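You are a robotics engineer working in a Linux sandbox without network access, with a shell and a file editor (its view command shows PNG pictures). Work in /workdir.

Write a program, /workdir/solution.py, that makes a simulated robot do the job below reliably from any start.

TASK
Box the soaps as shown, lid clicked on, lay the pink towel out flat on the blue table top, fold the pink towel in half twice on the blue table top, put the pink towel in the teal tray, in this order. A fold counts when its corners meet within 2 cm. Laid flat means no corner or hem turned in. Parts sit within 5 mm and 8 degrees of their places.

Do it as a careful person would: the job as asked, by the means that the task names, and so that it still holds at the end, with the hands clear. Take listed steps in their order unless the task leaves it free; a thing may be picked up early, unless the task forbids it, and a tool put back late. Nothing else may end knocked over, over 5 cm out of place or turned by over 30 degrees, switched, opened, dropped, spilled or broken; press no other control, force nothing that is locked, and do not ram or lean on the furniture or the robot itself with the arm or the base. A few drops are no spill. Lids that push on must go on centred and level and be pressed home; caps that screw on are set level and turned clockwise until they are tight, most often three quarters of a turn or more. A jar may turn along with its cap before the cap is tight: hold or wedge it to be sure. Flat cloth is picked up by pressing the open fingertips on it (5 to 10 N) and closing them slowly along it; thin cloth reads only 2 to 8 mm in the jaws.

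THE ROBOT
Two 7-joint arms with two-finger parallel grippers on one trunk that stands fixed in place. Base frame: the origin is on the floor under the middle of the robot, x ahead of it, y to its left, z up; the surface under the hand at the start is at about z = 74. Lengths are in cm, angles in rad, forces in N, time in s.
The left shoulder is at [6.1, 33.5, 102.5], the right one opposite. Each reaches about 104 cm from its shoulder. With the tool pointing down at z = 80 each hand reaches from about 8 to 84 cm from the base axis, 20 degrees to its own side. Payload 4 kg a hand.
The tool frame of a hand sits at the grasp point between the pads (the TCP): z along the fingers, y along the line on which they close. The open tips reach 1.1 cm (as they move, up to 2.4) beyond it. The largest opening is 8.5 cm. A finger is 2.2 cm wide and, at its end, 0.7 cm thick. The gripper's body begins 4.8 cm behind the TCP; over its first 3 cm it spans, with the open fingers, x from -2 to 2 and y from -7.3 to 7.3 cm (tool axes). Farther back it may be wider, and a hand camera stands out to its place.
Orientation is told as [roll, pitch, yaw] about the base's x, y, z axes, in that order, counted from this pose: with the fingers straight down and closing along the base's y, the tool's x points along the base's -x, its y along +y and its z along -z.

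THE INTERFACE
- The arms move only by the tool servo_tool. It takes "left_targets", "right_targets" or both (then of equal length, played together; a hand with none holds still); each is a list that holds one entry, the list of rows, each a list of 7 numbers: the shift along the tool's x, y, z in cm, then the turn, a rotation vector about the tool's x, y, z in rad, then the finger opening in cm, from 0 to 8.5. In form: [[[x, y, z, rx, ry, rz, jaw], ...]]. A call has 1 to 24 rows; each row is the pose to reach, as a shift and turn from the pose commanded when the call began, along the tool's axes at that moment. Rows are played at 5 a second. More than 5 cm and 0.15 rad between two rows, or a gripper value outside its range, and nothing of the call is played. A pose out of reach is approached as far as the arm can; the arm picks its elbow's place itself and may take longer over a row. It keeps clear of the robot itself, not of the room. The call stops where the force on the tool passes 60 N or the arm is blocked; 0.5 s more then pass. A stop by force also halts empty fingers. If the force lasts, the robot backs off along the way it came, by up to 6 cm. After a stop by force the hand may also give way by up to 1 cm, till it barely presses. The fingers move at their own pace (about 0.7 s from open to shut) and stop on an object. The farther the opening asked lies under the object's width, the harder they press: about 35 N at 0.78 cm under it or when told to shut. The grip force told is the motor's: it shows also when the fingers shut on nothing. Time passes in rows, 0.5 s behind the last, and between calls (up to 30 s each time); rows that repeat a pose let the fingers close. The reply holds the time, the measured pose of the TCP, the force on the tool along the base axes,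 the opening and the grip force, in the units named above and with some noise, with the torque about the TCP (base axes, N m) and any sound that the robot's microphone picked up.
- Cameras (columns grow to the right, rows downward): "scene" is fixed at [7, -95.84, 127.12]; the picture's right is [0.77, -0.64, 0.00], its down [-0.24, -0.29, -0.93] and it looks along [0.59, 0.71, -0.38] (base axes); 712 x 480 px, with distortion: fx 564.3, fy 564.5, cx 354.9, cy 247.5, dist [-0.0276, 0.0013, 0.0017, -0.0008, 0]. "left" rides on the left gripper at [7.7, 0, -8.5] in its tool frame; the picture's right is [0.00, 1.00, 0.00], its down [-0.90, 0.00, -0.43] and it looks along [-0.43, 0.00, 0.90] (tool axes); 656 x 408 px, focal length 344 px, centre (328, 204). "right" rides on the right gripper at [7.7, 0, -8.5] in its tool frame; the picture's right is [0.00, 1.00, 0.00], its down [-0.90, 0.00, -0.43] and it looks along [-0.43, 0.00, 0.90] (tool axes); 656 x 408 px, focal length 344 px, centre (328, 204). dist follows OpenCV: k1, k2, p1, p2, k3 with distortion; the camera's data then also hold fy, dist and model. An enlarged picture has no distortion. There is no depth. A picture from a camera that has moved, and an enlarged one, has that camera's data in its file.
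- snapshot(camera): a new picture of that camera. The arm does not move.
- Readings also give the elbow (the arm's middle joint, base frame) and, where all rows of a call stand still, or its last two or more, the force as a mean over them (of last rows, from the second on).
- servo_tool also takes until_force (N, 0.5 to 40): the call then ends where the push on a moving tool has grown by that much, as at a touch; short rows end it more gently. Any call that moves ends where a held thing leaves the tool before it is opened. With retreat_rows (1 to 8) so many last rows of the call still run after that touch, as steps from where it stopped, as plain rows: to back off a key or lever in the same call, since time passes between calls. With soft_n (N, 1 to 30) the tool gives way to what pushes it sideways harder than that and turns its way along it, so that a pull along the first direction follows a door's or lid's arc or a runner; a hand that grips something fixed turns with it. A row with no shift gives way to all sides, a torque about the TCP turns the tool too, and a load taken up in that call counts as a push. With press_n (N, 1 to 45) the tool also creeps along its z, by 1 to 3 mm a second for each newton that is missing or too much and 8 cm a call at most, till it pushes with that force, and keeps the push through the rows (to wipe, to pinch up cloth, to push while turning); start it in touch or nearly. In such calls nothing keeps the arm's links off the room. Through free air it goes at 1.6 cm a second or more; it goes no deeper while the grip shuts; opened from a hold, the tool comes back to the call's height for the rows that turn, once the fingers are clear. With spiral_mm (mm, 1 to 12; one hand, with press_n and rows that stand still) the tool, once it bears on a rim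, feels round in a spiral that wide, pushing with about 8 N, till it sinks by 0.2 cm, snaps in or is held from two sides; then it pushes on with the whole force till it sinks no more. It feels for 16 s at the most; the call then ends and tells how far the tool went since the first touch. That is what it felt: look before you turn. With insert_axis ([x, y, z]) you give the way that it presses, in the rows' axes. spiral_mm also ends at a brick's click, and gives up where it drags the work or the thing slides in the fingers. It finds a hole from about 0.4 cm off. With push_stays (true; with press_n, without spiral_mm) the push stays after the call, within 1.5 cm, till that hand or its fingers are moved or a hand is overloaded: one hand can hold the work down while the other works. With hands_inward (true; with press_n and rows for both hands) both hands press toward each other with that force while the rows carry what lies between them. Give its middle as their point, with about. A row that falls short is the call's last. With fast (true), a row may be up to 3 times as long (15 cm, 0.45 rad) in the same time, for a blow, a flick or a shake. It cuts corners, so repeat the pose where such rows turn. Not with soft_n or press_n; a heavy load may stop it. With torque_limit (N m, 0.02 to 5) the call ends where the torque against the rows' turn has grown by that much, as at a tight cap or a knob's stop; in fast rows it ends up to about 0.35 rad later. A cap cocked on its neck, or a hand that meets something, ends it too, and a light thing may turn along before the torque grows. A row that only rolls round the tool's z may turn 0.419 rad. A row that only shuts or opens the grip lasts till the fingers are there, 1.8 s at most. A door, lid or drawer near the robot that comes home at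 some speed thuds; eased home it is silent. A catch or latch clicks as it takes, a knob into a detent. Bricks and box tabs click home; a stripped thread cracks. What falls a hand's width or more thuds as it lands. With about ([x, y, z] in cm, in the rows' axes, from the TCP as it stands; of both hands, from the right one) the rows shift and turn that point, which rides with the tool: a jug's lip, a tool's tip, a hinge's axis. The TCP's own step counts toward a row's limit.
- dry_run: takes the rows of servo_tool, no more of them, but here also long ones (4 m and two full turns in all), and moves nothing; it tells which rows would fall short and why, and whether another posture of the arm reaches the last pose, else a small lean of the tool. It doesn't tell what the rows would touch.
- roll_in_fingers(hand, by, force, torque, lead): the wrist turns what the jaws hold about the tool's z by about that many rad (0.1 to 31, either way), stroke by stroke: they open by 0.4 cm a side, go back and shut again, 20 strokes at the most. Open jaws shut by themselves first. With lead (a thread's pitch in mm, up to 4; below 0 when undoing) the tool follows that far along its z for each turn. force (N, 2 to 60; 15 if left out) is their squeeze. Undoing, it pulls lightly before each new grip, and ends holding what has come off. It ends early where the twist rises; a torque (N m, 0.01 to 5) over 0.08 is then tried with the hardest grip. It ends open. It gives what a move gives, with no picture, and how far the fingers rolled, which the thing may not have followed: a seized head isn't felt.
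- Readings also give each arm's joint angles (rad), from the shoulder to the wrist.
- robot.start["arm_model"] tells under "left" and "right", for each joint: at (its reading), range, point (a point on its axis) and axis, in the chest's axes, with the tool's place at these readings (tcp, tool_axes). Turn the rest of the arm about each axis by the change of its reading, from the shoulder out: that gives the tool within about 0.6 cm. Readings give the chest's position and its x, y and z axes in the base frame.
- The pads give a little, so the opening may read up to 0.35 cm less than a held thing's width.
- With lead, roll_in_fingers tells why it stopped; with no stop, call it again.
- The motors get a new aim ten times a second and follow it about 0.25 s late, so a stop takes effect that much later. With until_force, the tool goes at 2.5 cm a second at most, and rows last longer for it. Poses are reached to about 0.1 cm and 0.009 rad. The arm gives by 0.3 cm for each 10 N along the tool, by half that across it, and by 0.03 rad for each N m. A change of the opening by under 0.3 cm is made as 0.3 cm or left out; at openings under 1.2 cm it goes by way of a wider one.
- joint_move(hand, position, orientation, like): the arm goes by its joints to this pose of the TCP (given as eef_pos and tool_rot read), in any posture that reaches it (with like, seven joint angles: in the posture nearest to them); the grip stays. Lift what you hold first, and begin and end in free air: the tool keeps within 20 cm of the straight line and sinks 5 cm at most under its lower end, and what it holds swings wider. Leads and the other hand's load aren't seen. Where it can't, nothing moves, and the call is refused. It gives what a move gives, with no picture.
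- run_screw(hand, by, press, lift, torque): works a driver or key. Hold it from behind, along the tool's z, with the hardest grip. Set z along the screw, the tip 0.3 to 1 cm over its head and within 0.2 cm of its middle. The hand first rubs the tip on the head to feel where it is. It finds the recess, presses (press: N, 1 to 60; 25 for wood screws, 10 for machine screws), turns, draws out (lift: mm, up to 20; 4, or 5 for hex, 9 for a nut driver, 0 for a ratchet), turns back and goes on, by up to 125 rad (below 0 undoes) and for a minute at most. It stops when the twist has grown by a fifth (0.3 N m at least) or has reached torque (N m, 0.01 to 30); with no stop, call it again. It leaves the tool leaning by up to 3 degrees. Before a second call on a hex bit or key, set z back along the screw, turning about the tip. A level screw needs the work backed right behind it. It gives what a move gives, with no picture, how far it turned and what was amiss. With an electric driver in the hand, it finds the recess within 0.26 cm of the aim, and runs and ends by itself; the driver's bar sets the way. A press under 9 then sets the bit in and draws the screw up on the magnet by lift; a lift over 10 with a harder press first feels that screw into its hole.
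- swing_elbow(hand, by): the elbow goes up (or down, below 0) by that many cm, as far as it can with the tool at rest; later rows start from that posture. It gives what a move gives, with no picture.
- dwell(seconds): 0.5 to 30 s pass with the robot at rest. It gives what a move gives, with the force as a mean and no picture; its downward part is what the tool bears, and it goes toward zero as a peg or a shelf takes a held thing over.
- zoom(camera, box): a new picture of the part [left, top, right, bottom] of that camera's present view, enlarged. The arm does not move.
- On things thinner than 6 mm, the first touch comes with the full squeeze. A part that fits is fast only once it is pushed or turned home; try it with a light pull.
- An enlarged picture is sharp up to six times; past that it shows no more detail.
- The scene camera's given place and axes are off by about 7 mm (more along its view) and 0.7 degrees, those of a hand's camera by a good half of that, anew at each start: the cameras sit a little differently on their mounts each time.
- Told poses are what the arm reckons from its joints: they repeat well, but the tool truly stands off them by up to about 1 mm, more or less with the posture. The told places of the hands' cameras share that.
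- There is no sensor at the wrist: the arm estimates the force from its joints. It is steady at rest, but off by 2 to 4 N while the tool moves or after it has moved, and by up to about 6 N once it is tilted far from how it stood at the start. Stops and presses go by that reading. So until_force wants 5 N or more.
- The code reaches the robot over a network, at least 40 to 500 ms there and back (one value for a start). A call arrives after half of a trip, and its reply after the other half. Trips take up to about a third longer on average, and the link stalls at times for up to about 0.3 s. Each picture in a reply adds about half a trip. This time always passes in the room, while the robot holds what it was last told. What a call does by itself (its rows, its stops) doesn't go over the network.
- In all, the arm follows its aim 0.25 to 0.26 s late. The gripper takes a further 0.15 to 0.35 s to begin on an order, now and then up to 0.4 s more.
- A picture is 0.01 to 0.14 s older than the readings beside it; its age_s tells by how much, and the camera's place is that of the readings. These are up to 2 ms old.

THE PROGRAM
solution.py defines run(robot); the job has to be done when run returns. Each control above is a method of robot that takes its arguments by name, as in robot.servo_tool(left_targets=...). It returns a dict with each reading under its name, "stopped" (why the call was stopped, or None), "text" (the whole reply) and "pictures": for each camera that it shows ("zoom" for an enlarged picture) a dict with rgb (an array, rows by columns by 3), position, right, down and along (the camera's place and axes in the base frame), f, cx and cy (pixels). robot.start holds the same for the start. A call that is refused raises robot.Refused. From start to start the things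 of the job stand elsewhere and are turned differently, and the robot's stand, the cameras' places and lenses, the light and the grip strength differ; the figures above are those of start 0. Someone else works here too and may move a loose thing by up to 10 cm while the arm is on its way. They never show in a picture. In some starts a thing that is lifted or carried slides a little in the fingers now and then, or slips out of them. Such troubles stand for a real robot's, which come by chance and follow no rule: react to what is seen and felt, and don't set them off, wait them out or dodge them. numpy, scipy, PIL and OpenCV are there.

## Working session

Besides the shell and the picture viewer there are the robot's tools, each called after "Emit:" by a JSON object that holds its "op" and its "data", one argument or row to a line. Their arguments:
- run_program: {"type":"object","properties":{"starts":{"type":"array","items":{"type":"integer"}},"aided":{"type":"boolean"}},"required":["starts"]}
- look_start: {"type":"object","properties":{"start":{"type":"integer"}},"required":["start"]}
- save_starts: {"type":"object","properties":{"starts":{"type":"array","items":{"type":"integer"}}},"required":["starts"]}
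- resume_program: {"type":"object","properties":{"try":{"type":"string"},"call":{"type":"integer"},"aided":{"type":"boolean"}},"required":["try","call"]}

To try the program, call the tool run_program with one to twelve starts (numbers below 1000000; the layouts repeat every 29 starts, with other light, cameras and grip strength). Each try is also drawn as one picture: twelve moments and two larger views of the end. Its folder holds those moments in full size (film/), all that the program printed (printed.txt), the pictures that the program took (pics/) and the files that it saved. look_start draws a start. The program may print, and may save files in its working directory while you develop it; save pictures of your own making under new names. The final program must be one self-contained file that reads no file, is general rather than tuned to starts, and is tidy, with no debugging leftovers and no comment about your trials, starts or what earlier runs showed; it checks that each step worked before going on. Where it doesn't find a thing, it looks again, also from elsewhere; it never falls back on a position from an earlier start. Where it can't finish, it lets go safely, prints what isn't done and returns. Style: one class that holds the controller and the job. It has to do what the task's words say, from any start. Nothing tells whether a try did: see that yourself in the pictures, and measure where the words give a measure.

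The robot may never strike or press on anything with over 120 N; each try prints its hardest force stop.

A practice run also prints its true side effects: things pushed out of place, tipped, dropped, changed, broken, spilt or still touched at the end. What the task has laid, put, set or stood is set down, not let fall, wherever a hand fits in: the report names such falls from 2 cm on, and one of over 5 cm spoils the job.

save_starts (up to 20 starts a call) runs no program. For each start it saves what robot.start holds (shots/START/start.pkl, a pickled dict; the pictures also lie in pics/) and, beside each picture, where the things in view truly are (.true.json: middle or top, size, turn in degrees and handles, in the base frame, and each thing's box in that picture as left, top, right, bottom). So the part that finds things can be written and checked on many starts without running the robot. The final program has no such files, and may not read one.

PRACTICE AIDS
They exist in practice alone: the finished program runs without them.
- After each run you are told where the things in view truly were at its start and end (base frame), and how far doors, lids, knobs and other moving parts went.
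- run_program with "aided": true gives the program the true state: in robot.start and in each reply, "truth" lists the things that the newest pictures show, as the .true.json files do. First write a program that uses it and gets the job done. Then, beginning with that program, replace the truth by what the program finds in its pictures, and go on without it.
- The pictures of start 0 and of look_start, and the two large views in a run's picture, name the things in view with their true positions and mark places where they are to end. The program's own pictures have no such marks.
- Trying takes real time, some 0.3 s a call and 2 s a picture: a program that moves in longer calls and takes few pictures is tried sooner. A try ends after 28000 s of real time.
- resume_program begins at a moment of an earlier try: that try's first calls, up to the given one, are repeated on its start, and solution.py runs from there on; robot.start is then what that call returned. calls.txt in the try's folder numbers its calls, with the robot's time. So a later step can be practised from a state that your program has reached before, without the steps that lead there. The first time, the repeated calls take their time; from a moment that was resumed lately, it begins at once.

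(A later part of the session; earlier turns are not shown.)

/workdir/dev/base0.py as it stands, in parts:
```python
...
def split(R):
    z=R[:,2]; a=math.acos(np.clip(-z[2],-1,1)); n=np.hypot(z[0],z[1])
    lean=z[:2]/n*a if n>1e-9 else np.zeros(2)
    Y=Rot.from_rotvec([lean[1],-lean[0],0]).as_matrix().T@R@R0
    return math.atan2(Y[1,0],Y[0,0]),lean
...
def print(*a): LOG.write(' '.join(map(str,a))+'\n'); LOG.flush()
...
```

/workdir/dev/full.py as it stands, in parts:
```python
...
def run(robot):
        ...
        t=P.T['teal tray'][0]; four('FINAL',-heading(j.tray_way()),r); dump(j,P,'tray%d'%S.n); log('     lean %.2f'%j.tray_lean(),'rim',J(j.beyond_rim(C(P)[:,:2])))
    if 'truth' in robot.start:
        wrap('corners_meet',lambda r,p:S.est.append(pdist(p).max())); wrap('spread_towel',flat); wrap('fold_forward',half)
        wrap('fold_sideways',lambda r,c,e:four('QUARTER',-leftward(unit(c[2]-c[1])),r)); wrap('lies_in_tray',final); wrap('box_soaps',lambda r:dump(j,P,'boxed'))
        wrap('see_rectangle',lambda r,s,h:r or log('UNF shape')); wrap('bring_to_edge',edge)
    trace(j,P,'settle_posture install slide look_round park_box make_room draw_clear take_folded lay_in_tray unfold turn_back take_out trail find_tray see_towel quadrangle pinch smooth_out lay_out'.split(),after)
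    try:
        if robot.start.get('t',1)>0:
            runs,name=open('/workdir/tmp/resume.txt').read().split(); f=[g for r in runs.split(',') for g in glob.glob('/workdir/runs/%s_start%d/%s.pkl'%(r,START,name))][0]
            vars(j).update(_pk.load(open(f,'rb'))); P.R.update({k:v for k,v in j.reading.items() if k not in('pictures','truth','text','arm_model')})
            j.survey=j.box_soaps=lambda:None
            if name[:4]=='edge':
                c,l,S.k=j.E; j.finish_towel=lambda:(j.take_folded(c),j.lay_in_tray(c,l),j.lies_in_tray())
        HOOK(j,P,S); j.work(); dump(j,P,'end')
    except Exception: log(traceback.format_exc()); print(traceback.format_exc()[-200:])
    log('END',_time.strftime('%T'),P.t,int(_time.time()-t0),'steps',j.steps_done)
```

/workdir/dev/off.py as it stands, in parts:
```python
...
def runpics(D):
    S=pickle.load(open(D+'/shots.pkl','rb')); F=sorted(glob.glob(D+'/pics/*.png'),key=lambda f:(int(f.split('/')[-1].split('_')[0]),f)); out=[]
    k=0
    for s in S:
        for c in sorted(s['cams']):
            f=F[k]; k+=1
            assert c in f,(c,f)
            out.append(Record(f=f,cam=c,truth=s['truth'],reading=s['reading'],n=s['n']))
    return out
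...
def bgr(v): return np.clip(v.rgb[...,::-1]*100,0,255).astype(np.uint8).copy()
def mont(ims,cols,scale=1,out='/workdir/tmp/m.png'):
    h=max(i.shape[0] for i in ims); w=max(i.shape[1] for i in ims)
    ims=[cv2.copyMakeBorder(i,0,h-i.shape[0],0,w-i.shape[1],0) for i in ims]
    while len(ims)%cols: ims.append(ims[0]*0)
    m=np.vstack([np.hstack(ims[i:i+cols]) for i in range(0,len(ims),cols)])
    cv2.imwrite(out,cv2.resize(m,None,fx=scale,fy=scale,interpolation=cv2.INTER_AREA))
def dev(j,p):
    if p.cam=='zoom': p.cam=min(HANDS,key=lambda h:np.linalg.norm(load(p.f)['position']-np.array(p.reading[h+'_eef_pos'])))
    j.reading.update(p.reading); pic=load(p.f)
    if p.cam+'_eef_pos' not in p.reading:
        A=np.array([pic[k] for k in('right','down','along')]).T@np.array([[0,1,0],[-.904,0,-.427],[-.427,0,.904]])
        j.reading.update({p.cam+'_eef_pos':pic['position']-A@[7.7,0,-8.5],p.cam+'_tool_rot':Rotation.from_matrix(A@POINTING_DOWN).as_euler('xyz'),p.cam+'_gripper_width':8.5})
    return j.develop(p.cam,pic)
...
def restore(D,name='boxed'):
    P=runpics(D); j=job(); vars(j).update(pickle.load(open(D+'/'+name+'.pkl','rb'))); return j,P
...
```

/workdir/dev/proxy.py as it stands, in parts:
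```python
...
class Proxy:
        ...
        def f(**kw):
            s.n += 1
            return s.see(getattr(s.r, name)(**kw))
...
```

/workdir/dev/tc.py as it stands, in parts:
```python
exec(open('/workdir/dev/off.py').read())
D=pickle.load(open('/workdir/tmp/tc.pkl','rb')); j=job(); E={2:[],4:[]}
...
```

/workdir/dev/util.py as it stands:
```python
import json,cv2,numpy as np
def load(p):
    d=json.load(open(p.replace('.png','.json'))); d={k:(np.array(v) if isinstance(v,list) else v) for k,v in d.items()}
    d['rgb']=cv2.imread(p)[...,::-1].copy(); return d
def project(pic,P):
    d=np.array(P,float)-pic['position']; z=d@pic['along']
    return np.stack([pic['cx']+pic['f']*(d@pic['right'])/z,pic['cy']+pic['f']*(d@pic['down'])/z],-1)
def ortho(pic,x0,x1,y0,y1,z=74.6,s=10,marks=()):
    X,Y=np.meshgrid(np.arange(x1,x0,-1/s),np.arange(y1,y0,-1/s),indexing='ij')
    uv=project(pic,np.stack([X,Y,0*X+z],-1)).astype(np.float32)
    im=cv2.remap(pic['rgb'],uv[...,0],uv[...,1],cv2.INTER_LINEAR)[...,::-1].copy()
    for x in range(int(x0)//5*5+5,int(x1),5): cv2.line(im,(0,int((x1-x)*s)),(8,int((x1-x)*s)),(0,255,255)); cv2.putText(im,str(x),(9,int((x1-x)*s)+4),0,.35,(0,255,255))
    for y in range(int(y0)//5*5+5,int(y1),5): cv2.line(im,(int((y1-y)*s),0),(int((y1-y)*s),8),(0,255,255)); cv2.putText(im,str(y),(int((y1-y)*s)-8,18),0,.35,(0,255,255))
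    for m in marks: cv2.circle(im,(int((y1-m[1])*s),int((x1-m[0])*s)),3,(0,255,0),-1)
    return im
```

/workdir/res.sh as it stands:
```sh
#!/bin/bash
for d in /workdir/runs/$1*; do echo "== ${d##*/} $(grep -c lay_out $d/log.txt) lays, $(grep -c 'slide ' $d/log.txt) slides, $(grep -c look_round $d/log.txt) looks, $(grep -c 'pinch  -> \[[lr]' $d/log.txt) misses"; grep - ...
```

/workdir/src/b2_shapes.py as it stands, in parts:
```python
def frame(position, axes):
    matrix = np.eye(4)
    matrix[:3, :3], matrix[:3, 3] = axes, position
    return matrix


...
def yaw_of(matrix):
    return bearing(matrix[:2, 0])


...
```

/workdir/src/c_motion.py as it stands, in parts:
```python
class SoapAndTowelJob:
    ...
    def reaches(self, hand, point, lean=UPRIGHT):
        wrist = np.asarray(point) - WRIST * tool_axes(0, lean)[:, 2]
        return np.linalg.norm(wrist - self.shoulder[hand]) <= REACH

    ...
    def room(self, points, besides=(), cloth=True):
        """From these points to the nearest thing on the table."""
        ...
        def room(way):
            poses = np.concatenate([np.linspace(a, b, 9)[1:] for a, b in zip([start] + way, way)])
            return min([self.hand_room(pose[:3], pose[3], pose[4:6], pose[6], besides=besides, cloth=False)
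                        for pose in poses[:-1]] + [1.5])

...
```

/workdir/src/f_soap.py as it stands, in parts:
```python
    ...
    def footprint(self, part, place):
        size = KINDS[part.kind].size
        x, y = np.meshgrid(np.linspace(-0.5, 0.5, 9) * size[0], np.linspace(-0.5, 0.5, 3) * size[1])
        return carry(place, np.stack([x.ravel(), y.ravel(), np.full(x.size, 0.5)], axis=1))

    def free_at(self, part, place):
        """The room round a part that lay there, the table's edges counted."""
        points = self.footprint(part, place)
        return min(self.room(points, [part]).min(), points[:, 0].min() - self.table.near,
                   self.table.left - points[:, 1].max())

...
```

```bash
cd /workdir; ./res.sh 050 "^EDGE"; cut -c1-220 runs/050_start0/log.txt; cat src/f_soap.py
```

```text
== 050_start0 0 lays, 1 slides, 2 looks, 0 misses
END 04:29:54 283.00 229 steps 0
== 050_start1 2 lays, 1 slides, 0 looks, 0 misses
FLAT open 0.99 top 74.60 t 439
HALF True gaps [1.1,0.3] est [1.4,0.6] L,R [[0.7,-0.9],[0.3,-0.0]] crept [[0.2,-0.0],[0.4,-0.1]]
QUARTER True gap 1.17 est [1.3] o/u/l [[-1.0,0.1],[-0.2,-0.6],[-0.0,-0.5]] z [2.1,1.7,1.1,0.6]
EDGE  gap 1.56 est [] o/u/l [[-1.2,0.4],[-0.3,-0.4],[0.0,-0.5]] z [2.0,1.4,0.4,-0.2]
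FINAL True gap 1.63 est [1.4] o/u/l [[-0.8,1.4],[-0.7,0.4],[-0.3,0.0]] z [3.2,2.9,2.4,1.1]
END 04:39:39 643.50 812 steps 4
== 050_start2 1 lays, 0 slides, 0 looks, 0 misses
FLAT open 1.00 top 74.80 t 313
HALF True gaps [0.9,0.2] est [1.4,0.7] L,R [[0.6,-0.7],[-0.2,-0.1]] crept [[0.7,0.2],[-0.4,0.2]]
QUARTER True gap 1.66 est [1.3] o/u/l [[-0.8,0.3],[0.7,-0.4],[-0.0,0.3]] z [3.1,1.1,1.0,0.4]
EDGE  gap 1.78 est [] o/u/l [[-0.7,0.9],[0.7,-0.2],[0.1,0.4]] z [2.2,0.5,0.4,-0.2]
FINAL False gap 2.22 est [] o/u/l [[-0.9,1.4],[0.5,-0.4],[0.1,0.4]] z [2.3,1.4,1.3,0.7]
END 04:38:18 525.80 733 steps 3
== 050_start3 2 lays, 0 slides, 2 looks, 0 misses
FLAT open 1.00 top 74.90 t 453
HALF True gaps [0.9,0.6] est [1.4,0.6] L,R [[-0.1,-0.9],[0.3,-0.5]] crept [[0.7,-0.1],[0.2,-0.4]]
QUARTER True gap 1.03 est [1.1] o/u/l [[-0.0,-0.1],[0.9,0.4],[0.5,-0.2]] z [2.2,1.4,0.9,0.3]
EDGE  gap 1.17 est [] o/u/l [[-0.0,0.3],[1.1,0.4],[0.7,-0.3]] z [1.7,0.6,0.2,-0.6]
FINAL False gap 1.24 est [] o/u/l [[-0.1,1.2],[0.6,0.9],[0.0,0.1]] z [2.3,1.7,1.3,0.7]
END 04:39:19 639.80 795 steps 3
#1 8s settle_posture left [44,26.00,104] -> None 
#2 16s settle_posture right [44,-26.00,104] -> None 
   ! #29 row 13 (left hand): the held thing left the tool; the comma
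 #38 92s look_round  -> None 
 #48 117s slide dish(69.28,25.64,74.00 y76.8 t0 m1.00 v1.00) -> None 
#68 154s install grid [0,0,0.40] -> None 
#83 183s install soap [3.30,0,0.90] -> None 
   ! #94 row 6 (left hand): the held thing left the tool; the comman
 #103 221s look_round  -> None 
#126 269s install soap [-3.30,0,0.90] -> None 
DUMP end call 133
END 04:29:54 283.00 229 steps 0

    # ------------------------------------------------------------------ handling parts

    def grasp_yaw(self, part, point, jaw):
        """Of the two ways round to hold a part there, the one that is clear and easy for the wrist."""
        easy = self.easy_yaw("left", point)
        first = nearest(yaw_of(part.frame) + GRIPS.get(part.kind, GRIPS["lid"]).yaw, easy, PI)
        yaws = [yaw for yaw in (first, first - PI, first + PI) if abs(yaw - easy) < 2.5]
        return max(yaws, key=lambda yaw: min(1.0, self.hand_room(point, yaw, UPRIGHT, jaw, besides=[part], cloth=False)))

    def grasp(self, part):
        """The pose in which to take the part, and how much room the hand has there."""
        grip = GRIPS.get(part.kind, GRIPS["lid"])
        middle = carry(part.frame, [0, 0, grip.tips])
        point = middle + [0, 0, tip_length(grip.tight + 0.8)]
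        yaw = self.grasp_yaw(part, point, grip.wide)
        for jaw in (grip.wide, grip.wide - 0.6, grip.wide - 1.2):
            room = self.hand_room(point, yaw, UPRIGHT, jaw, besides=[part, self.dish if self.is_in_dish(part) else None])
            if room > 0.5:
                break
        return Record(point=point, yaw=yaw, jaw=jaw,
                      possible=room > 0.1 and self.reaches("left", [*point[:2], HOVER]))

    def is_in_dish(self, part):
        return (abs(carry(np.linalg.inv(self.dish.frame), part.frame[:3, 3])[:2]) < (8, 4)).all()

    def refit(self, view, thing):
        """Puts the thing where this view shows it, at or near its last place; tells whether it is there."""
        before = thing.frame
        slacks = [ON_TABLE] if thing.kind in ("dish", "tray", "box") else [ON_TABLE, ASKEW]
        for searching in (False, True):
            others = [other for other in self.loose if other is not thing and other.kind == thing.kind]
            starts = [found.frame for found in self.spot([view], thing.kind, 2, before[:3, 3])] if searching else [before]
            for start in sorted(starts, key=lambda start: np.linalg.norm((start - before)[:2, 3])):
                if searching and any(np.linalg.norm((start - other.frame)[:2, 3]) < 2 for other in others):
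                    continue
                thing.frame = start
                for slack in slacks:
                    self.fit([view], [thing], slack, (16, 8, 4, 2))
                    if thing.match > 0.62 and thing.visible > 0.35:
                        return True
        thing.frame = before
        return False

    def hover(self, part):
        """Looks at the part from close above till it is where the hand is; tells whether it was found."""
        if carry(np.linalg.inv(self.leaflet), part.frame[:3, 3])[0] > -14:
            self.check_leaflet()
        for _ in range(4):
            grasp = self.grasp(part)
            point = [*grasp.point[:2], HOVER]
            self.get_ready("left", HOVER)
            if self.reaches("left", point) and self.hand_room(point, grasp.yaw, UPRIGHT, OPEN, cloth=False) > 0.3:
                self.travel("left", point, grasp.yaw, jaw=OPEN)
                self.view = self.look("left")
            else:
                self.view = self.overlook("left", point, 107, 0.55)
            if not self.refit(self.view, part):
                self.view = self.overlook("left", point)
                if not self.refit(self.view, part):
                    return False
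            elif np.linalg.norm(part.frame[:2, 3] - point[:2]) < 1.5:
                return True
        return False

    def fetch_near(self, part):
        """Finds the part and, where the hand cannot get round it, first slides it to where it can."""
        for _ in range(3):
            if not self.hover(part):
                return False
            if self.grasp(part).possible:
                return True
            self.slide(part)
        return False

    def footprint(self, part, place):
        size = KINDS[part.kind].size
        x, y = np.meshgrid(np.linspace(-0.5, 0.5, 9) * size[0], np.linspace(-0.5, 0.5, 3) * size[1])
        return carry(place, np.stack([x.ravel(), y.ravel(), np.full(x.size, 0.5)], axis=1))

    def free_at(self, part, place):
        """The room round a part that lay there, the table's edges counted."""
        points = self.footprint(part, place)
        return min(self.room(points, [part]).min(), points[:, 0].min() - self.table.near,
                   self.table.left - points[:, 1].max())

    def slide(self, part):
        """Draws a part to the nearest free place within reach, with the shut fingertips on its top."""
        start, goals = part.frame, []
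        cramped = min(self.free_at(part, start), 1.0) - 0.3
        for angle in np.arange(0, 2 * PI, PI / 12):
            for distance in np.arange(1.5, 30, 1.5):
                place = shifted(start, heading(angle) * distance)
                free, part.frame = self.free_at(part, place), place
                if free < cramped:
                    break
                if free > 1.0 and self.reaches("left", place[:3, 3] + [1.2, 0, 10]) and self.grasp(part).possible:
                    goals.append((distance + 12 * max(0, 2.5 - free), *heading(angle) * distance, 0))
                    if free > 2.5:
                        break
        part.frame = start
        if not goals:
            raise RuntimeError(f"the {part.kind} cannot be got at")
        shift = np.array(min(goals)[1:])
        top = carry(start, [2.0, 0, 0.5] if part.kind == "grid" else [0, 0, KINDS[part.kind].size[2]])
        lean = self.lean_to_reach("left", top + [0, 0, 7])
        # Leaning fingers touch with their near edge, and a part that is drawn by its front half tips over.
        top += [*0.9 * unit(lean), 0] - 0.5 * unit(shift)
        point = top - tip_length(0) * tool_axes(0, lean)[:, 2]
        easy = self.easy_yaw("left", point)
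        yaw = max(easy + np.array([0, 0.5, -0.5, 1, -1, 1.57, -1.57, 2.1, -2.1]), key=lambda yaw: min(
            [2.0] + [self.hand_room(point + share * shift, yaw, lean, 0, besides=[part], cloth=False)
                     for share in (0, 0.5, 1)]))
        above = point + [0, 0, 4]
        self.travel("left", above + [0, 0, 3], yaw, self.lean_to_reach("left", above + [0, 0, 3]), 0)
        self.go("left", dict(at=point + [0, 0, 1.5], lean=lean))
        self.go("left", dict(at=point - [0, 0, 2.2 if part.kind == "dish" else 0.8]), pace=0.4, until_force=5)
        self.go("left", dict(by=shift), pace=0.8, press_n=self.bear_down(["left"], 6))
        self.go("left", dict(by=[0, 0, 5]))
        part.frame = shifted(start, shift)

    def pick(self, part):
        """Takes the part up and tells whether it is held."""
        if not self.fetch_near(part):
            return False
        grasp = self.grasp(part)
        self.go("left", dict(at=[*grasp.point[:2], max(grasp.point[2] + 3.5, TABLE + 7)], yaw=grasp.yaw, lean=UPRIGHT,
                             jaw=grasp.jaw), rows=3, rest=2)
        self.go("left", dict(at=grasp.point), pace=0.5, until_force=9)
        if self.position("left")[2] > grasp.point[2] + 0.5:
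            self.rise("left", HOVER)
            return False
        self.go("left", dict(jaw=GRIPS[part.kind].tight), rows=4, rest=3)
        self.grip = np.linalg.inv(self.tool("left")) @ part.frame
        self.grip[1, 3] = 0
        self.grip[:3, :3] = Rotation.align_vectors(
            [[0, 1, 0], [0, 0, 1]], [np.round(self.grip[1, :3]), self.grip[2, :3]], [np.inf, 1])[0].as_matrix()
        self.held = part
        self.grip_seen = self.see_held(self.grip)[0]
        if not self.holds_part():
            return False
        if np.linalg.norm((self.grip_seen - self.grip)[:3, 3]) > 0.45:
            self.grip = self.grip_seen
        part.frame = self.tool("left") @ self.grip
        return self.lift_held()

    def carry_height(self, part):
        return TABLE + (1.2 if part.kind == "box" else CARRY + 0.4 * (part.kind == "lid"))

    def shift_held(self, place, yaw=None, **options):
        """Moves the held part to this frame, or that frame turned half round; tells whether it got there.

        With a yaw for the hand it is a long way, which leads round what stands there.
        """
        wanted = self.pose("left")[3] if yaw is None else yaw
        tools = [place @ nudge([0, 0, 0, 0, 0, half]) @ np.linalg.inv(self.grip) for half in (0, PI)]
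        tool = min(tools, key=lambda tool: abs(nearest(yaw_and_lean(tool[:3, :3])[0] - wanted, 0)))
        turned, lean = yaw_and_lean(tool[:3, :3])
        if yaw is None:
            arrived = self.go("left", dict(at=tool[:3, 3], yaw=turned, lean=lean), **options)
        else:
            arrived = self.travel("left", tool[:3, 3], turned, lean, besides=[self.dish], pace=2.5)
        self.held.frame = self.tool("left") @ self.grip
        return arrived

    def lift_held(self, height=None):
        """Holds the part level where it is, at this height or the one for carrying."""
        part = self.held
        level = lying(part.frame[:2, 3], yaw_of(part.frame), height or self.carry_height(part))
        return abs(level - part.frame).max() < 0.15 or self.shift_held(level, pace=1.5)

    def placing_yaw(self, place):
        return self.grasp_yaw(Record(kind=self.held.kind, frame=place), place[:3, 3] + [0, 0, 3], self.jaw["left"])

    def bring_over(self, place, yaw):
        """Carries the held part to this frame, low, but over the towel if that lies on the way."""
        passed = np.linspace(self.held.frame[:3, 3], place[:3, 3], 12)[2:-2, None, :2]
        reach = np.hypot(*KINDS[self.held.kind].size[:2]) / 2
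        if len(self.cloth) and np.linalg.norm(passed - self.cloth, axis=2).min() < reach - 3.5:
            return self.lift_held(TABLE + 7) and self.shift_held(raised(place, TABLE + 7), yaw) and self.shift_held(place)
        return self.shift_held(place, yaw)

    def see_held(self, grip):
        """The held part's frame in the tool's, as a new view has it, and that view."""
        part, view = self.held, self.look("left")
        part.frame = self.tool("left") @ grip
        slack = [0.1, 0.7, 0.7, 0.15, 0.01, 0.01] if part.kind == "grid" else [0.7, 0.05, 0.7, 0.01, 0.15, 0.01]
        self.fit([view], [part], np.array(slack), (30, 15, 7, 3, 2))
        return np.linalg.inv(self.tool("left")) @ part.frame, view

    def holds_part(self):
        return self.held.match > 0.5 and abs(self.width("left") - GRIPS[self.held.kind].width) < 0.25

    def inspect_held(self):
        """Follows how the part has slid in the fingers. Gives a view without it, or None where it is gone."""
        part, (seen, view) = self.held, self.see_held(self.grip_seen)
        slip = np.linalg.inv(self.grip_seen) @ seen
        if not self.holds_part() or np.linalg.norm(slip[:3, 3]) > 2.5:
            return None
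        if Rotation.from_matrix(slip[:3, :3]).magnitude() < 0.07:
            slip[:3, :3] = np.eye(3)
        if np.linalg.norm(slip[:3, 3]) < 0.17:
            slip[:3, 3] = 0
        self.grip, self.grip_seen = self.grip @ slip, self.grip_seen @ slip
        for piece in KINDS[part.kind].pieces:
            self.hide(view, carry(part.frame, piece), 0.15)
        part.frame = self.tool("left") @ self.grip
        return view

    def let_go(self):
        """Opens the fingers where they are and draws them up."""
        part, self.held = self.held, None
        part.frame = self.tool("left") @ self.grip
        self.go("left", dict(jaw=GRIPS[part.kind].loose), rows=3, rest=2)
        self.go("left", dict(by=[0, 0, 2.5]), dict(at=[*self.position("left")[:2], max(HOVER, self.position("left")[2] + 3)]), pace=1.5)

    def lower_held(self, place):
        """Lowers the held part to this frame till it touches; gives how far above it that was."""
        self.lift_held()
        self.shift_held(raised(place, self.held.frame[2, 3]), pace=2, rows=2, rest=1)
        self.shift_held(place, pace=0.4, until_force=7)
        return self.held.frame[2, 3] - place[2, 3]

    def put_aside(self):
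        """Sets the held part down on the nearest free spot."""
        part = self.held
        places = [lying(part.frame[:2, 3] + heading(angle) * distance, yaw_of(part.frame))
                  for distance in range(0, 30, 3) for angle in np.arange(0, 2 * PI, PI / 6)]
        free = (place for place in places if self.free_at(part, place) > 3 and self.reaches("left", place[:3, 3] + [0, 0, 10]))
        place = next(free, places[0])
        self.lower_held(raised(place, TABLE - 0.3))
        self.let_go()

    # ------------------------------------------------------------------ the soap box

    def box_soaps(self):
        for name, seat in [("grid", GRID_SEAT)] + [("soap", seat) for seat in SOAP_SEATS] + [("lid", LID_SEAT)]:
            self.install(name, seat)
            self.seated.append((name, seat))

    def install(self, name, seat):
        for attempt in range(6):
            parts = [part for part in self.loose if part.kind == name]
            if not parts or not self.fetch_dish(first=not self.seated or attempt > 0):
                self.look_round()
                continue
            part = min(parts, key=lambda part: np.linalg.norm((part.frame - self.dish.frame)[:2, 3]))
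            if self.pick(part) and self.insert(seat):
                self.let_go()
                if self.close_lid(part) if name == "lid" else self.sits(part, seat):
                    self.loose = [other for other in self.loose if other is not part]
                    return
            else:
                if self.held is not None:
                    self.put_aside() if self.inspect_held() else self.let_go()
                self.look_round()
        raise RuntimeError(f"the {name} does not sit in its place")

    def fetch_dish(self, first):
        """Sees to it that the dish is known closely and stands where the hand can work over it."""
        return not first and self.grasp(self.dish).possible or self.keeping_ends(self.fetch_near, self.dish)

    def keeping_ends(self, find, *arguments):
        """Runs a search for the dish so that its ends keep their names."""
        before = yaw_of(self.dish.frame)
        found = find(*arguments)
        self.dish.frame = lying(self.dish.frame[:2, 3], nearest(yaw_of(self.dish.frame), before, PI))
        return found

    def insert(self, seat):
        """Carries the held part to the dish and lowers it into its seat; tells whether it went in."""
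        for _ in range(4):
            before = self.dish.frame
            self.bring_over(*self.lookout(before @ nudge([*seat, 0, 0, 0])))
            view = self.inspect_held()
            if view is None or not self.keeping_ends(self.follow_dish, view) or not self.grasp(self.dish).possible:
                return False
            change = np.linalg.inv(before) @ self.dish.frame
            if np.linalg.norm(change[:2, 3]) > 1 or abs(yaw_of(change)) > 0.12:
                continue
            if np.linalg.norm(change[:2, 3]) < 0.3 and abs(yaw_of(change)) < 0.025:
                self.dish.frame = before @ lying(change[:2, 3] / 2, yaw_of(change) / 2, 0)
            if self.seat_held(self.dish.frame @ nudge([*seat, 0, 0, 0])):
                return True
            self.lift_held()
        return False

    def lookout(self, seat):
        """Where to hold the part near this seat so that it does not hide the dish, and the hand's yaw."""
        part, place = self.held, raised(seat, self.carry_height(self.held))
        yaw = self.placing_yaw(place)
        if part.kind == "grid":
            return shifted(place, 6 * heading(yaw)), yaw
        sides = [place @ nudge([0, side, 0, 0, 0, 0]) for side in (9.5, -9.5)]
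        return max(sides, key=lambda side: (self.reaches("left", side[:3, 3] + [0, 0, 4]), min(self.free_at(part, side), 3),
                                            -np.linalg.norm((side - part.frame)[:2, 3]))), yaw

    def seat_held(self, place):
        """Lowers the held part into this seat, feeling round where it meets the rim; tells whether it is in."""
        if self.held.kind == "soap":
            # The fingertips stay over the rim, which is narrower than they stand.
            tips = carry(np.linalg.inv(self.grip), [0, 0, tip_length(self.width("left"))])[2]
            return self.lower_held(raised(place, max(place[2, 3] + 0.1, TABLE + 2.35 - tips))) < 0.45
        self.sounds = ""
        gap = self.lower_held(raised(place, place[2, 3] - 0.1))
        for feeling in ({}, dict(spiral_mm=5)):
            if 0.7 < gap < 2.5:
                self.go("left", {}, rows=5, press_n=8, **feeling)
                self.held.frame = self.tool("left") @ self.grip
                gap = (self.held.frame - place)[2, 3]
        if gap < 0.7 and self.held.kind == "lid":
            self.go("left", {}, rows=8, press_n=20)
        return gap < 0.7

    def follow_dish(self, view):
        """Finds the dish from the loaded hand, if need be by looking round low over the table."""
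        if self.refit(view, self.dish):
            return True
        start, views = self.held.frame, [view]
        for step in ([7, 7], [7, -7], [-7, -7], [-7, 7]):
            place = shifted(start, step)
            if self.reaches("left", place[:3, 3] + [0, 0, 4]) and self.free_at(self.held, place) > 0:
                self.shift_held(place, pace=2.5)
                views.append(self.inspect_held())
                if views[-1] is None:
                    return False
                for found in self.spot(views, "dish", 1, self.dish.frame[:3, 3]):
                    self.dish.frame = found.frame
                    return True
        return False

    def sits(self, part, seat):
        """Looks whether the part lies level in its seat."""
        self.go("left", dict(at=[*self.dish.frame[:2, 3], HOVER], jaw=OPEN, lean=UPRIGHT), rest=1)
        self.view = self.look("left")
        if not self.keeping_ends(self.refit, self.view, self.dish) and not self.keeping_ends(self.hover, self.dish):
            return False
        place = part.frame = self.dish.frame @ nudge([*seat, 0, 0, 0])
        if part.kind == "grid":
            ridge = np.array([[[0, y, 2.75] for y in np.linspace(-1.8, 1.8, 12)]])
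            return max(self.vote([self.view], ["white"], carry(place, ridge + [x, 0, 0])).mean() for x in (-0.2, 0, 0.2)) > 0.4
        self.fit([self.view], [part], ON_TABLE / 10, (8, 4, 2))
        off = np.linalg.inv(place) @ part.frame
        return part.match > 0.6 and (abs(off[:2, 3]) < 0.5).all() and abs(yaw_of(off)) < 0.12

    def close_lid(self, lid):
        """Presses the lid home with the fingertips till it has clicked."""
        for along, force in ((0, 28), (4.5, 28), (-4.5, 28), (0, 40)):
            if "snap" in self.sounds or "click" in self.sounds:
                self.dish = Record(kind="box", frame=self.dish.frame)
                return True
            top = carry(self.dish.frame, [along, 0, 4.0 + tip_length(0)])
            self.go("left", dict(at=top + [0, 0, 3], jaw=0), rows=4, rest=2)
            self.go("left", dict(at=top), pace=0.4, until_force=6)
            self.go("left", {}, rows=8, press_n=force)
            self.go("left", dict(by=[0, 0, 3]))
        return False

    def park_box(self):
        """Takes the shut box by its lid to the side of the towel's place; the dish must come along."""
        box, edge = self.dish, self.lane + TOWEL[0] / 2
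        place = lying((self.table.near + 17, min(self.table.left - 6, edge + 13)), 0)
        for _ in range(4):
            if not self.hover(box):
                self.dish = box = next(iter(self.spot(self.views_round(), "box", 1)), box)
            elif self.footprint(box, box.frame)[:, 1].min() > min(edge + 8, place[1, 3] - 4.5):
                return
            elif self.pick(box):
                self.bring_over(raised(place, self.carry_height(box)), self.placing_yaw(place))
                if self.inspect_held():
                    self.lower_held(raised(place, TABLE - 0.3))
            if self.held is not None:
                self.let_go()
        raise RuntimeError("the box is in the towel's way")
```

```bash
cd /workdir; cat > dev/sz.py <<'E'
exec(open('/workdir/dev/off.py').read())
# sz.py runglob : scene zooms and the last tray view, one row a run
ims=[]; w=int(os.environ.get('W',330))
for D in sorted(glob.glob('/workdir/runs/'+sys.argv[1])):
    F=sorted(glob.glob(D+'/pics/*.png'),key=lambda f:int(f.split('/')[-1].split('_')[0]))
    Z=[f for f in F if 'zoom' in f and load(f)['position'][1]<-85]
    if not Z: continue
    last=[f for f in F[F.index(Z[-1]):] if 'right' in f][:1]
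    ims+=[cv2.resize(cv2.imread(f),(w,w*2//3),interpolation=cv2.INTER_AREA) for f in (Z+last)[-int(os.environ.get('C',5)):]]
mont(ims,int(os.environ.get('C',5)))
E
python3 dev/sz.py '050*'
```

```text
(no output)
```

View /workdir/tmp/m.png

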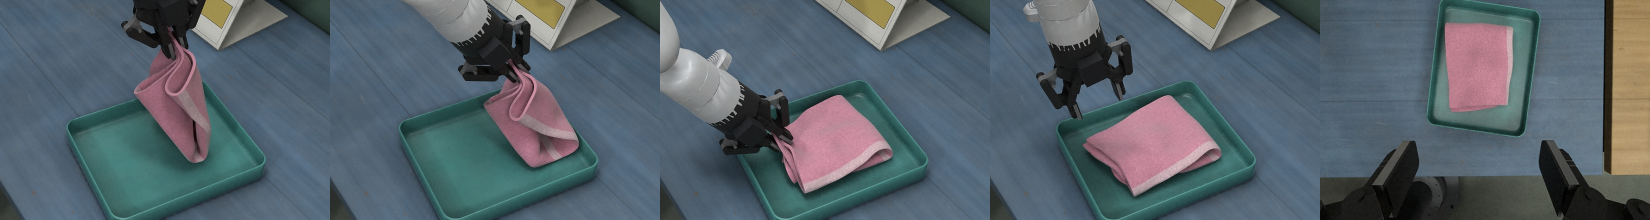

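```bash
cd /workdir; sed -i "s/load(f)\['position'\]\[1\]<-85/load(f)['position'][2]>108/" dev/sz.py; python3 dev/sz.py '050*'; cp tmp/m.png tmp/m1.png; cat > tmp/a.py <<'E'
exec(open('/workdir/dev/off.py').read())
j,P=restore('/workdir/runs/050_start0','end')
print(j.table,j.leaflet[:3,3],yaw_of(j.leaflet),[(t.kind,t.frame[:3,3].round(1),round(math.degrees(yaw_of(t.frame)))) for t in j.loose+[j.dish]],j.shoulder)
lid=[t for t in j.loose if t.kind=='lid'][0]
s=8; im=np.zeros((70*s,90*s,3),np.uint8)
for ix,x in enumerate(np.arange(100,30,-1.)):
    pts=np.array([[x,y,74.5] for y in np.arange(70,-20,-1.)]); r=j.room(pts,[lid])
    for iy,v in enumerate(r): im[ix*s:ix*s+s,iy*s:iy*s+s]=(0,0,200) if v<0 else (min(255,v*40),)*3 if j.reaches('left',pts[iy]+[1.2,0,10]) else (min(255,v*40),min(155,v*20),0)
for q in j.footprint(lid,lid.frame): cv2.circle(im,(int((70-q[1])*s),int((100-q[0])*s)),3,(0,255,255),-1)
v=dev(j,P[-1])
mont([im,bgr(v)],2)
print(j.free_at(lid,lid.frame))
E
python3 tmp/a.py; grep -l "start0" -r runs/*/calls.txt 2>/dev/null | head -0; grep -h "slide\|install" runs/0[0-4]*_start0/log.txt | cut -c1-120 | tail -20
```

```text
namespace(near=np.float64(39.25), left=np.float64(61.75), right=np.float64(-66.75)) [80.5   -9.125 74.   ] 0.09000000000000065 [('grid', array([37.1, -1.6, 74. ]), 90), ('lid', array([88. , 28.1, 74. ]), 98), ('dish', array([69.4, 25.7, 74. ]), 77)] {'left': array([  6.11,  33.31, 102.48]), 'right': array([  6.11, -33.29, 102.48])}
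8.068538240571314
#44 104s install grid [0,0,0.40] -> None 
#58 130s install soap [3.30,0,0.90] -> None 
#72 158s install soap [-3.30,0,0.90] -> None 
  #81 180s slide lid(73.13,42.85,74.00 y97.7 t0 m1.00 v1.00) -> None 
#94 212s install lid [0,0,1.20] -> None 
#36 94s install grid [0,0,0.40] -> None 
#51 121s install soap [3.30,0,0.90] -> None 
#70 159s install soap [-3.30,0,0.90] -> None 
 #81 185s slide lid(73.19,43.01,74.00 y97.6 t0 m1.00 v1.00) -> None 
 #108 248s slide lid(70.87,42.14,75.65 y89.3 t34 m0.86 v1.00) -> None 
    self.install(name, seat)
  File "solution.py", line 894, in install
    j.slide(lid); j.go=go; j.hover(lid); log(true_parts(P))
  File "solution.py", line 747, in slide
#32 79s slide lid(73.13,42.94,74.00 y97.7 t0 m1.00 v1.00) -> None 
#37 96s install grid [0,0,0.40] -> None 
#52 126s install soap [3.30,0,0.90] -> None 
#71 164s install soap [-3.30,0,0.90] -> None 
 #83 193s slide lid(73.20,42.96,74.00 y97.6 t0 m1.00 v1.00) -> None 
#101 231s install lid [0,0,1.20] -> None 
```

View /workdir/tmp/m.png

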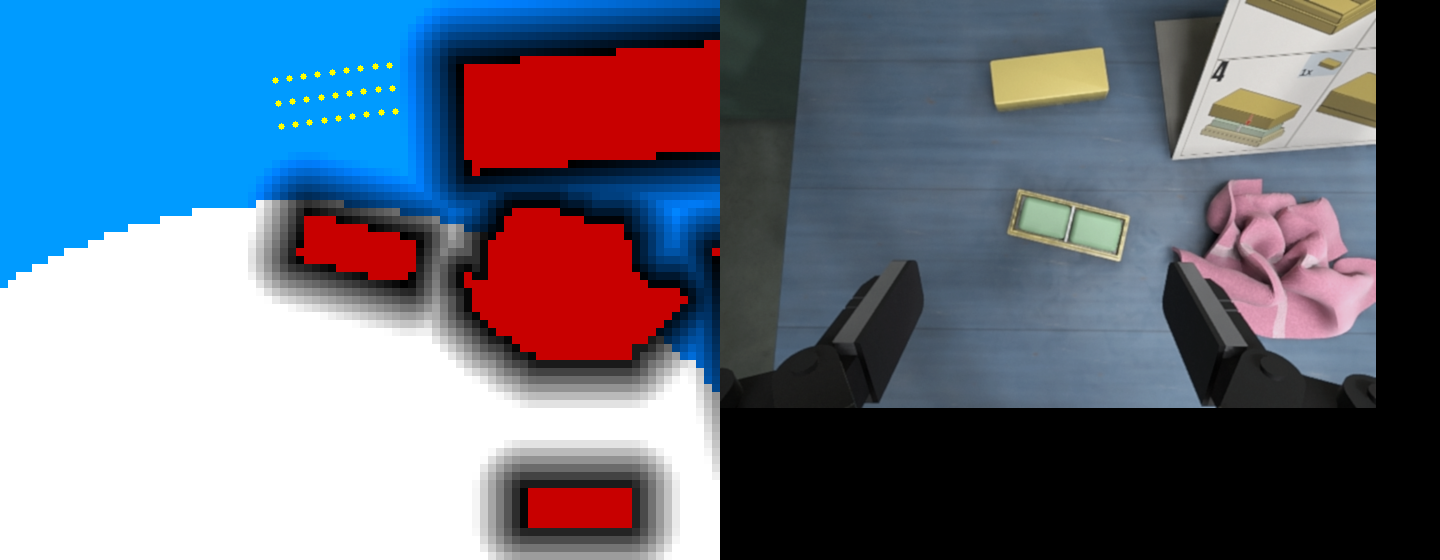

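View /workdir/tmp/m1.png

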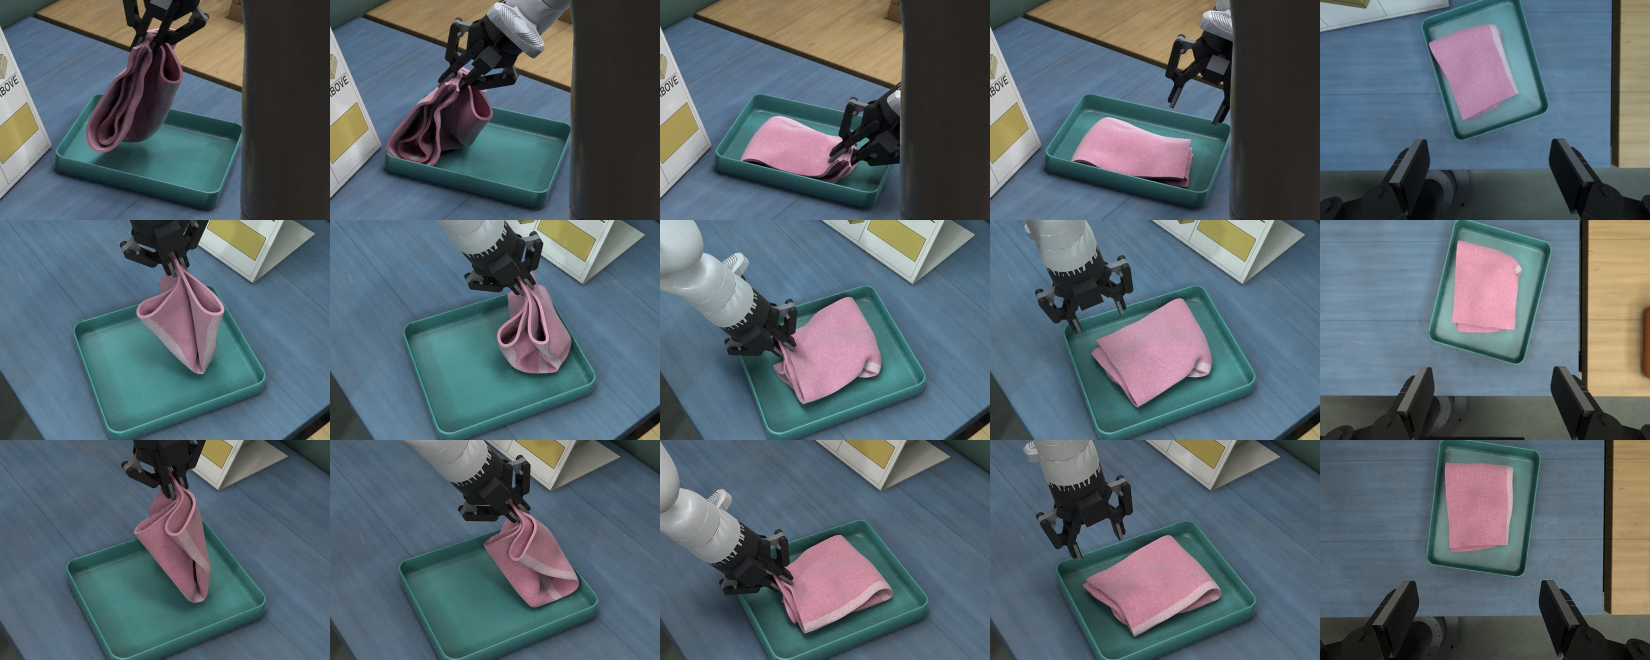

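```bash
cd /workdir; sed -n 120,220p src/d_vision.py; cat src/e_survey.py
```

```text
        drop *= abs(np.arange(drop.shape[1]) - last[:, None]) <= 4
        offsets = (drop * (steps[:-1] + 0.25)).sum(axis=1) / np.maximum(drop.sum(axis=1), 1e-14)
        found = leaves.any(axis=1)
        return Record(points=points[found], normals=normals[found], total=len(points),
                      pixels=(pixels + offsets[:, None] * normals)[found],
                      visible=int((found | ~hidden[:, len(steps) // 2]).sum()))

    def fit(self, views, things, slack=ON_TABLE, reaches=(10, 5, 3, 2), tolerance=1.0, calibrate=None):
        """Moves the things, and if asked that hand's camera mount, till their outlines lie on the edges.

        Each thing is told which share of its visible outline matches, and which share is visible.
        """
        free = slack > 0
        starts = [thing.frame.copy() for thing in things]
        spread = np.concatenate([np.tile(slack[free], len(things)), MOUNT_SLACK if calibrate else []])
        guess = np.zeros(len(spread))
        if calibrate:
            guess[-6:] = self.mount[calibrate] / MOUNT_SLACK

        def misfit(values):
            changes = values * spread
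            for k, thing in enumerate(things):
                change = np.zeros(6)
                change[free] = changes[k * free.sum():(k + 1) * free.sum()]
                thing.frame = starts[k] @ nudge(change)
            if calibrate:
                self.mount[calibrate] = changes[-6:]
            gaps = [((self.project(view, carry(thing.frame, edge.points)) - edge.pixels) * edge.normals).sum(axis=1)
                    for view, thing, edge in edges]
            return np.concatenate(gaps + [values])

        def soften(squares):
            scale = np.full(len(squares), (reach / 4) ** 2)
            scale[len(squares) - len(spread):] = 1e4
            ratio = 1 + squares / scale
            return np.array([scale * np.log(ratio), 1 / ratio, np.zeros_like(ratio)])

        for reach in reaches:
            edges = [(view, thing, self.outline(view, thing, reach)) for view in views for thing in things]
            guess = least_squares(misfit, guess, loss=soften, max_nfev=12, xtol=1e-3).x
            misfit(guess)
        for thing in things:
            scales = [view.focal / np.linalg.norm((view.told - thing.frame)[:3, 3]) for view in views]
            own = [self.outline(view, thing, tolerance + 0.07 * scale) for view, scale in zip(views, scales)]
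            visible = sum(edge.visible for edge in own)
            thing.match = sum(len(edge.points) for edge in own) / max(visible, 1)
            thing.visible = visible / sum(edge.total for edge in own)

    def spot(self, views, name, count, around=None):
        """Up to so many things of this kind, on the whole table or around a point, the clearest first."""
        model = KINDS[name]
        low, high = (self.table.near - 3, self.table.right), (self.table.near + 64, self.table.left + 3)
        if around is not None:
            low, high = np.maximum(low, around[:2] - 28), np.minimum(high, around[:2] + 28)
        cells = self.cells(low, high, TABLE + (0.5 if name == "grid" else 0.6 * model.size[2]))
        colours = ("yellow", "white", "green") if name == "dish" else (model.colour,)
        votes = self.vote(views, colours, cells).astype(np.float32)
        if name == "grid":
            votes = cv2.morphologyEx(votes, cv2.MORPH_CLOSE, np.ones((5, 5)))
        span = int((np.hypot(*model.size[:2]) / 2 + 1.5) / CELL)
        offsets = np.mgrid[-span:span + 1, -span:span + 1].transpose(1, 2, 0) * CELL
        yaws, scores = np.arange(0, PI, PI / 24), []
        for yaw in yaws:
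            beyond = (abs(offsets @ turn(0, 0, yaw)[:2, :2]) - model.size[:2] / 2).max(axis=-1)
            core, ring = beyond < 0, (beyond > 0.3) & (beyond < 1.3)
            pattern = (core / core.sum() - 0.7 * ring / ring.sum()).astype(np.float32)
            scores.append(cv2.filter2D(votes, -1, pattern, borderType=cv2.BORDER_CONSTANT))
        best, turned, things = np.max(scores, axis=0), np.argmax(scores, axis=0), []
        for _ in range(count + 3):
            peak = np.unravel_index(np.argmax(best), best.shape)
            if best[peak] < 0.55 or len(things) == count:
                break
            thing = Record(kind=name, frame=lying(cells[peak], yaws[turned[peak]]))
            best[(abs(carry(np.linalg.inv(thing.frame), cells)[..., :2]) < model.size[:2] / 2 + 1.5).all(axis=-1)] = 0
            rivals = [thing] + [Record(kind=name, frame=thing.frame @ nudge([0, 0, 0, 0, 0, PI / 2]))] * (name == "tray")
            for rival in rivals:
                self.fit(views, [rival], reaches=(24, 14, 8, 5) if name == "tray" else (14, 8, 5), tolerance=3.5)
            thing = max(rivals, key=lambda rival: rival.match)
            if thing.match > 0.4 and (name not in ("dish", "lid") or self.dish_or_lid(views, thing) == name):
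                things.append(thing)
        return things

    def dish_or_lid(self, views, thing):
        """From above, the dish shows the lines of its rim, while the lid is smooth."""
        across, along = np.meshgrid(np.linspace(-2.45, 2.45, 50), np.linspace(-5, 5, 30))
        top = np.stack([along, across, np.full_like(along, KINDS[thing.kind].size[2])], axis=-1)
        steps = []
        for view in views:
            pixels = self.project(view, carry(thing.frame, top))
            rows = (self.sample(view.hidden, pixels, 1.0) < 0.5).all(axis=1)
            if rows.sum() >= 10:
                profile = np.log(self.sample(view.rgb[..., 1], pixels[rows])).mean(axis=0)
                steps.append(abs(profile[4:] - 2 * profile[2:-2] + profile[:-4]).max())
        return None if not steps else "dish" if np.percentile(steps, 30) > 0.12 else "lid"

    # ------------------------------------------------------------------ survey

    def survey(self):
        """Finds everything on the table, and from the same views how the cameras truly sit on the hands."""
        stations = [((37, 24, 104), PI, 0.42), ((50, 29, 102), 1.5 * PI, 0), ((50, 21, 102), 0.5 * PI, 0),
                    ((60, 24, 107), PI, 0.55)]
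        views = {hand: [] for hand in HANDS}
        self.leaflet = None
        for number, ((x, y, z), yaw, lean) in enumerate(stations):
            ways = {hand: [dict(at=[x, y * SIDE[hand], z], yaw=yaw * SIDE[hand], lean=(lean, 0), jaw=OPEN)]
                    for hand in HANDS}
            if number == 0:
                for hand in HANDS:
                    self.settle_posture(hand, [44, 26 * SIDE[hand], 104])
            self.move(ways)
            for hand in HANDS:
                views[hand].append(self.look(hand))
        self.study(views["left"], views["right"])

    def study(self, left, right):
        self.find_table(left + right)
        far = [left[-1], right[-1]]
        self.find_leaflet(far)
        for view in left + right:
            self.hide(view, carry(self.leaflet, LEAFLET_HULL), 0.8)
        self.find_parts(left)
        trays = self.spot(right, "tray", 1)
        if self.dish is None or not trays:
            raise RuntimeError("the soap dish or the tray is not to be seen")
        self.tray = trays[0]
        self.fit(left, self.loose + [self.dish], reaches=(14, 10, 6, 3, 2), calibrate="left")
        self.fit(right, trays, reaches=(14, 10, 6, 3, 2), calibrate="right")
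        self.find_table(left + right)
        self.find_leaflet(far)
        self.map_cloth(left + right)

    def find_table(self, views):
        cells = self.cells((15, -85), (70, 85), TABLE)
        top = largest(ndimage.binary_opening(self.vote(views, ["blue", "teal", "pink", "yellow", "green"], cells) > 0.2, iterations=2))
        if not top.any():
            raise RuntimeError("the blue table top is not to be seen")
        x, y = np.where(top, cells[..., 0], np.nan), np.where(top, cells[..., 1], np.nan)
        rows, columns = top.any(axis=1), top.any(axis=0)
        self.table = Record(near=np.percentile(np.nanmin(x[:, columns], axis=0), 30),
                            left=np.percentile(np.nanmax(y[rows], axis=1), 70),
                            right=np.percentile(np.nanmin(y[rows], axis=1), 30))

    def find_leaflet(self, views):
        """Its foot is the long straight front of the largest white patch."""
        views = [Record(**dict(vars(view), hidden=view.bare)) for view in views]
        cells = self.cells((self.table.near + 20, self.table.right), (self.table.near + 60, self.table.left), TABLE)
        paper = largest(ndimage.binary_opening(self.vote(views, ["white", "yellow", "green"], cells) > -0.1, iterations=2)
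                        & (self.vote(views, [], cells) < 0))
        first, columns = paper.argmax(axis=0), np.arange(paper.shape[1])
        margin = ndimage.binary_dilation(self.vote(views, ["white"], cells) > -0.1, iterations=1)
        front = cells[first, columns, :2][paper.any(axis=0) & margin[first, columns]]
        if len(front) < 60:
            raise RuntimeError("the leaflet is not to be seen")
        lines = [(yaw, abs((front - point) @ heading(yaw)) < 0.6)
                 for yaw in np.arange(-0.6, 0.6, 0.015) for point in front[::8]]
        yaw, on_line = max(lines, key=lambda line: line[1].sum())
        self.leaflet = lying(front[on_line][[0, -1]].mean(axis=0), yaw)

    def check_leaflet(self):
        """The leaflet may have been moved, and it is the one tall thing that the hands come near."""
        self.find_leaflet([self.overlook("left", (self.table.near + 38, max(self.leaflet[1, 3], 0) + 4), 107, 0.55)])

    def find_parts(self, views):
        """Notes the dish and the parts that do not sit in it."""
        self.dish = next(iter(self.spot(views, "dish", 1)), self.dish)
        parts = [part for name, count in (("grid", 1), ("soap", 2), ("lid", 1)) for part in self.spot(views, name, count)]
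        self.loose = [part for part in parts if self.dish is None or not any(
            part.kind == name and np.linalg.norm(carry(self.dish.frame, seat)[:2] - part.frame[:2, 3]) < 2
            for name, seat in self.seated)]

    def map_cloth(self, views):
        cells = self.cells((self.table.near, self.table.right), (self.table.near + 55, self.table.left), TABLE + 1.5)[::4, ::4]
        self.cloth = cells[self.vote(views, ["pink"], cells) > 0.1, :2]

    def views_round(self):
        return [self.overlook("left", (self.table.near + 14, 28)), self.overlook("left", (self.table.near + 42, 22), 107, 0.55)]

    def look_round(self):
        """Looks for the parts anew, from above."""
        self.keeping_ends(self.find_parts, self.views_round())
```

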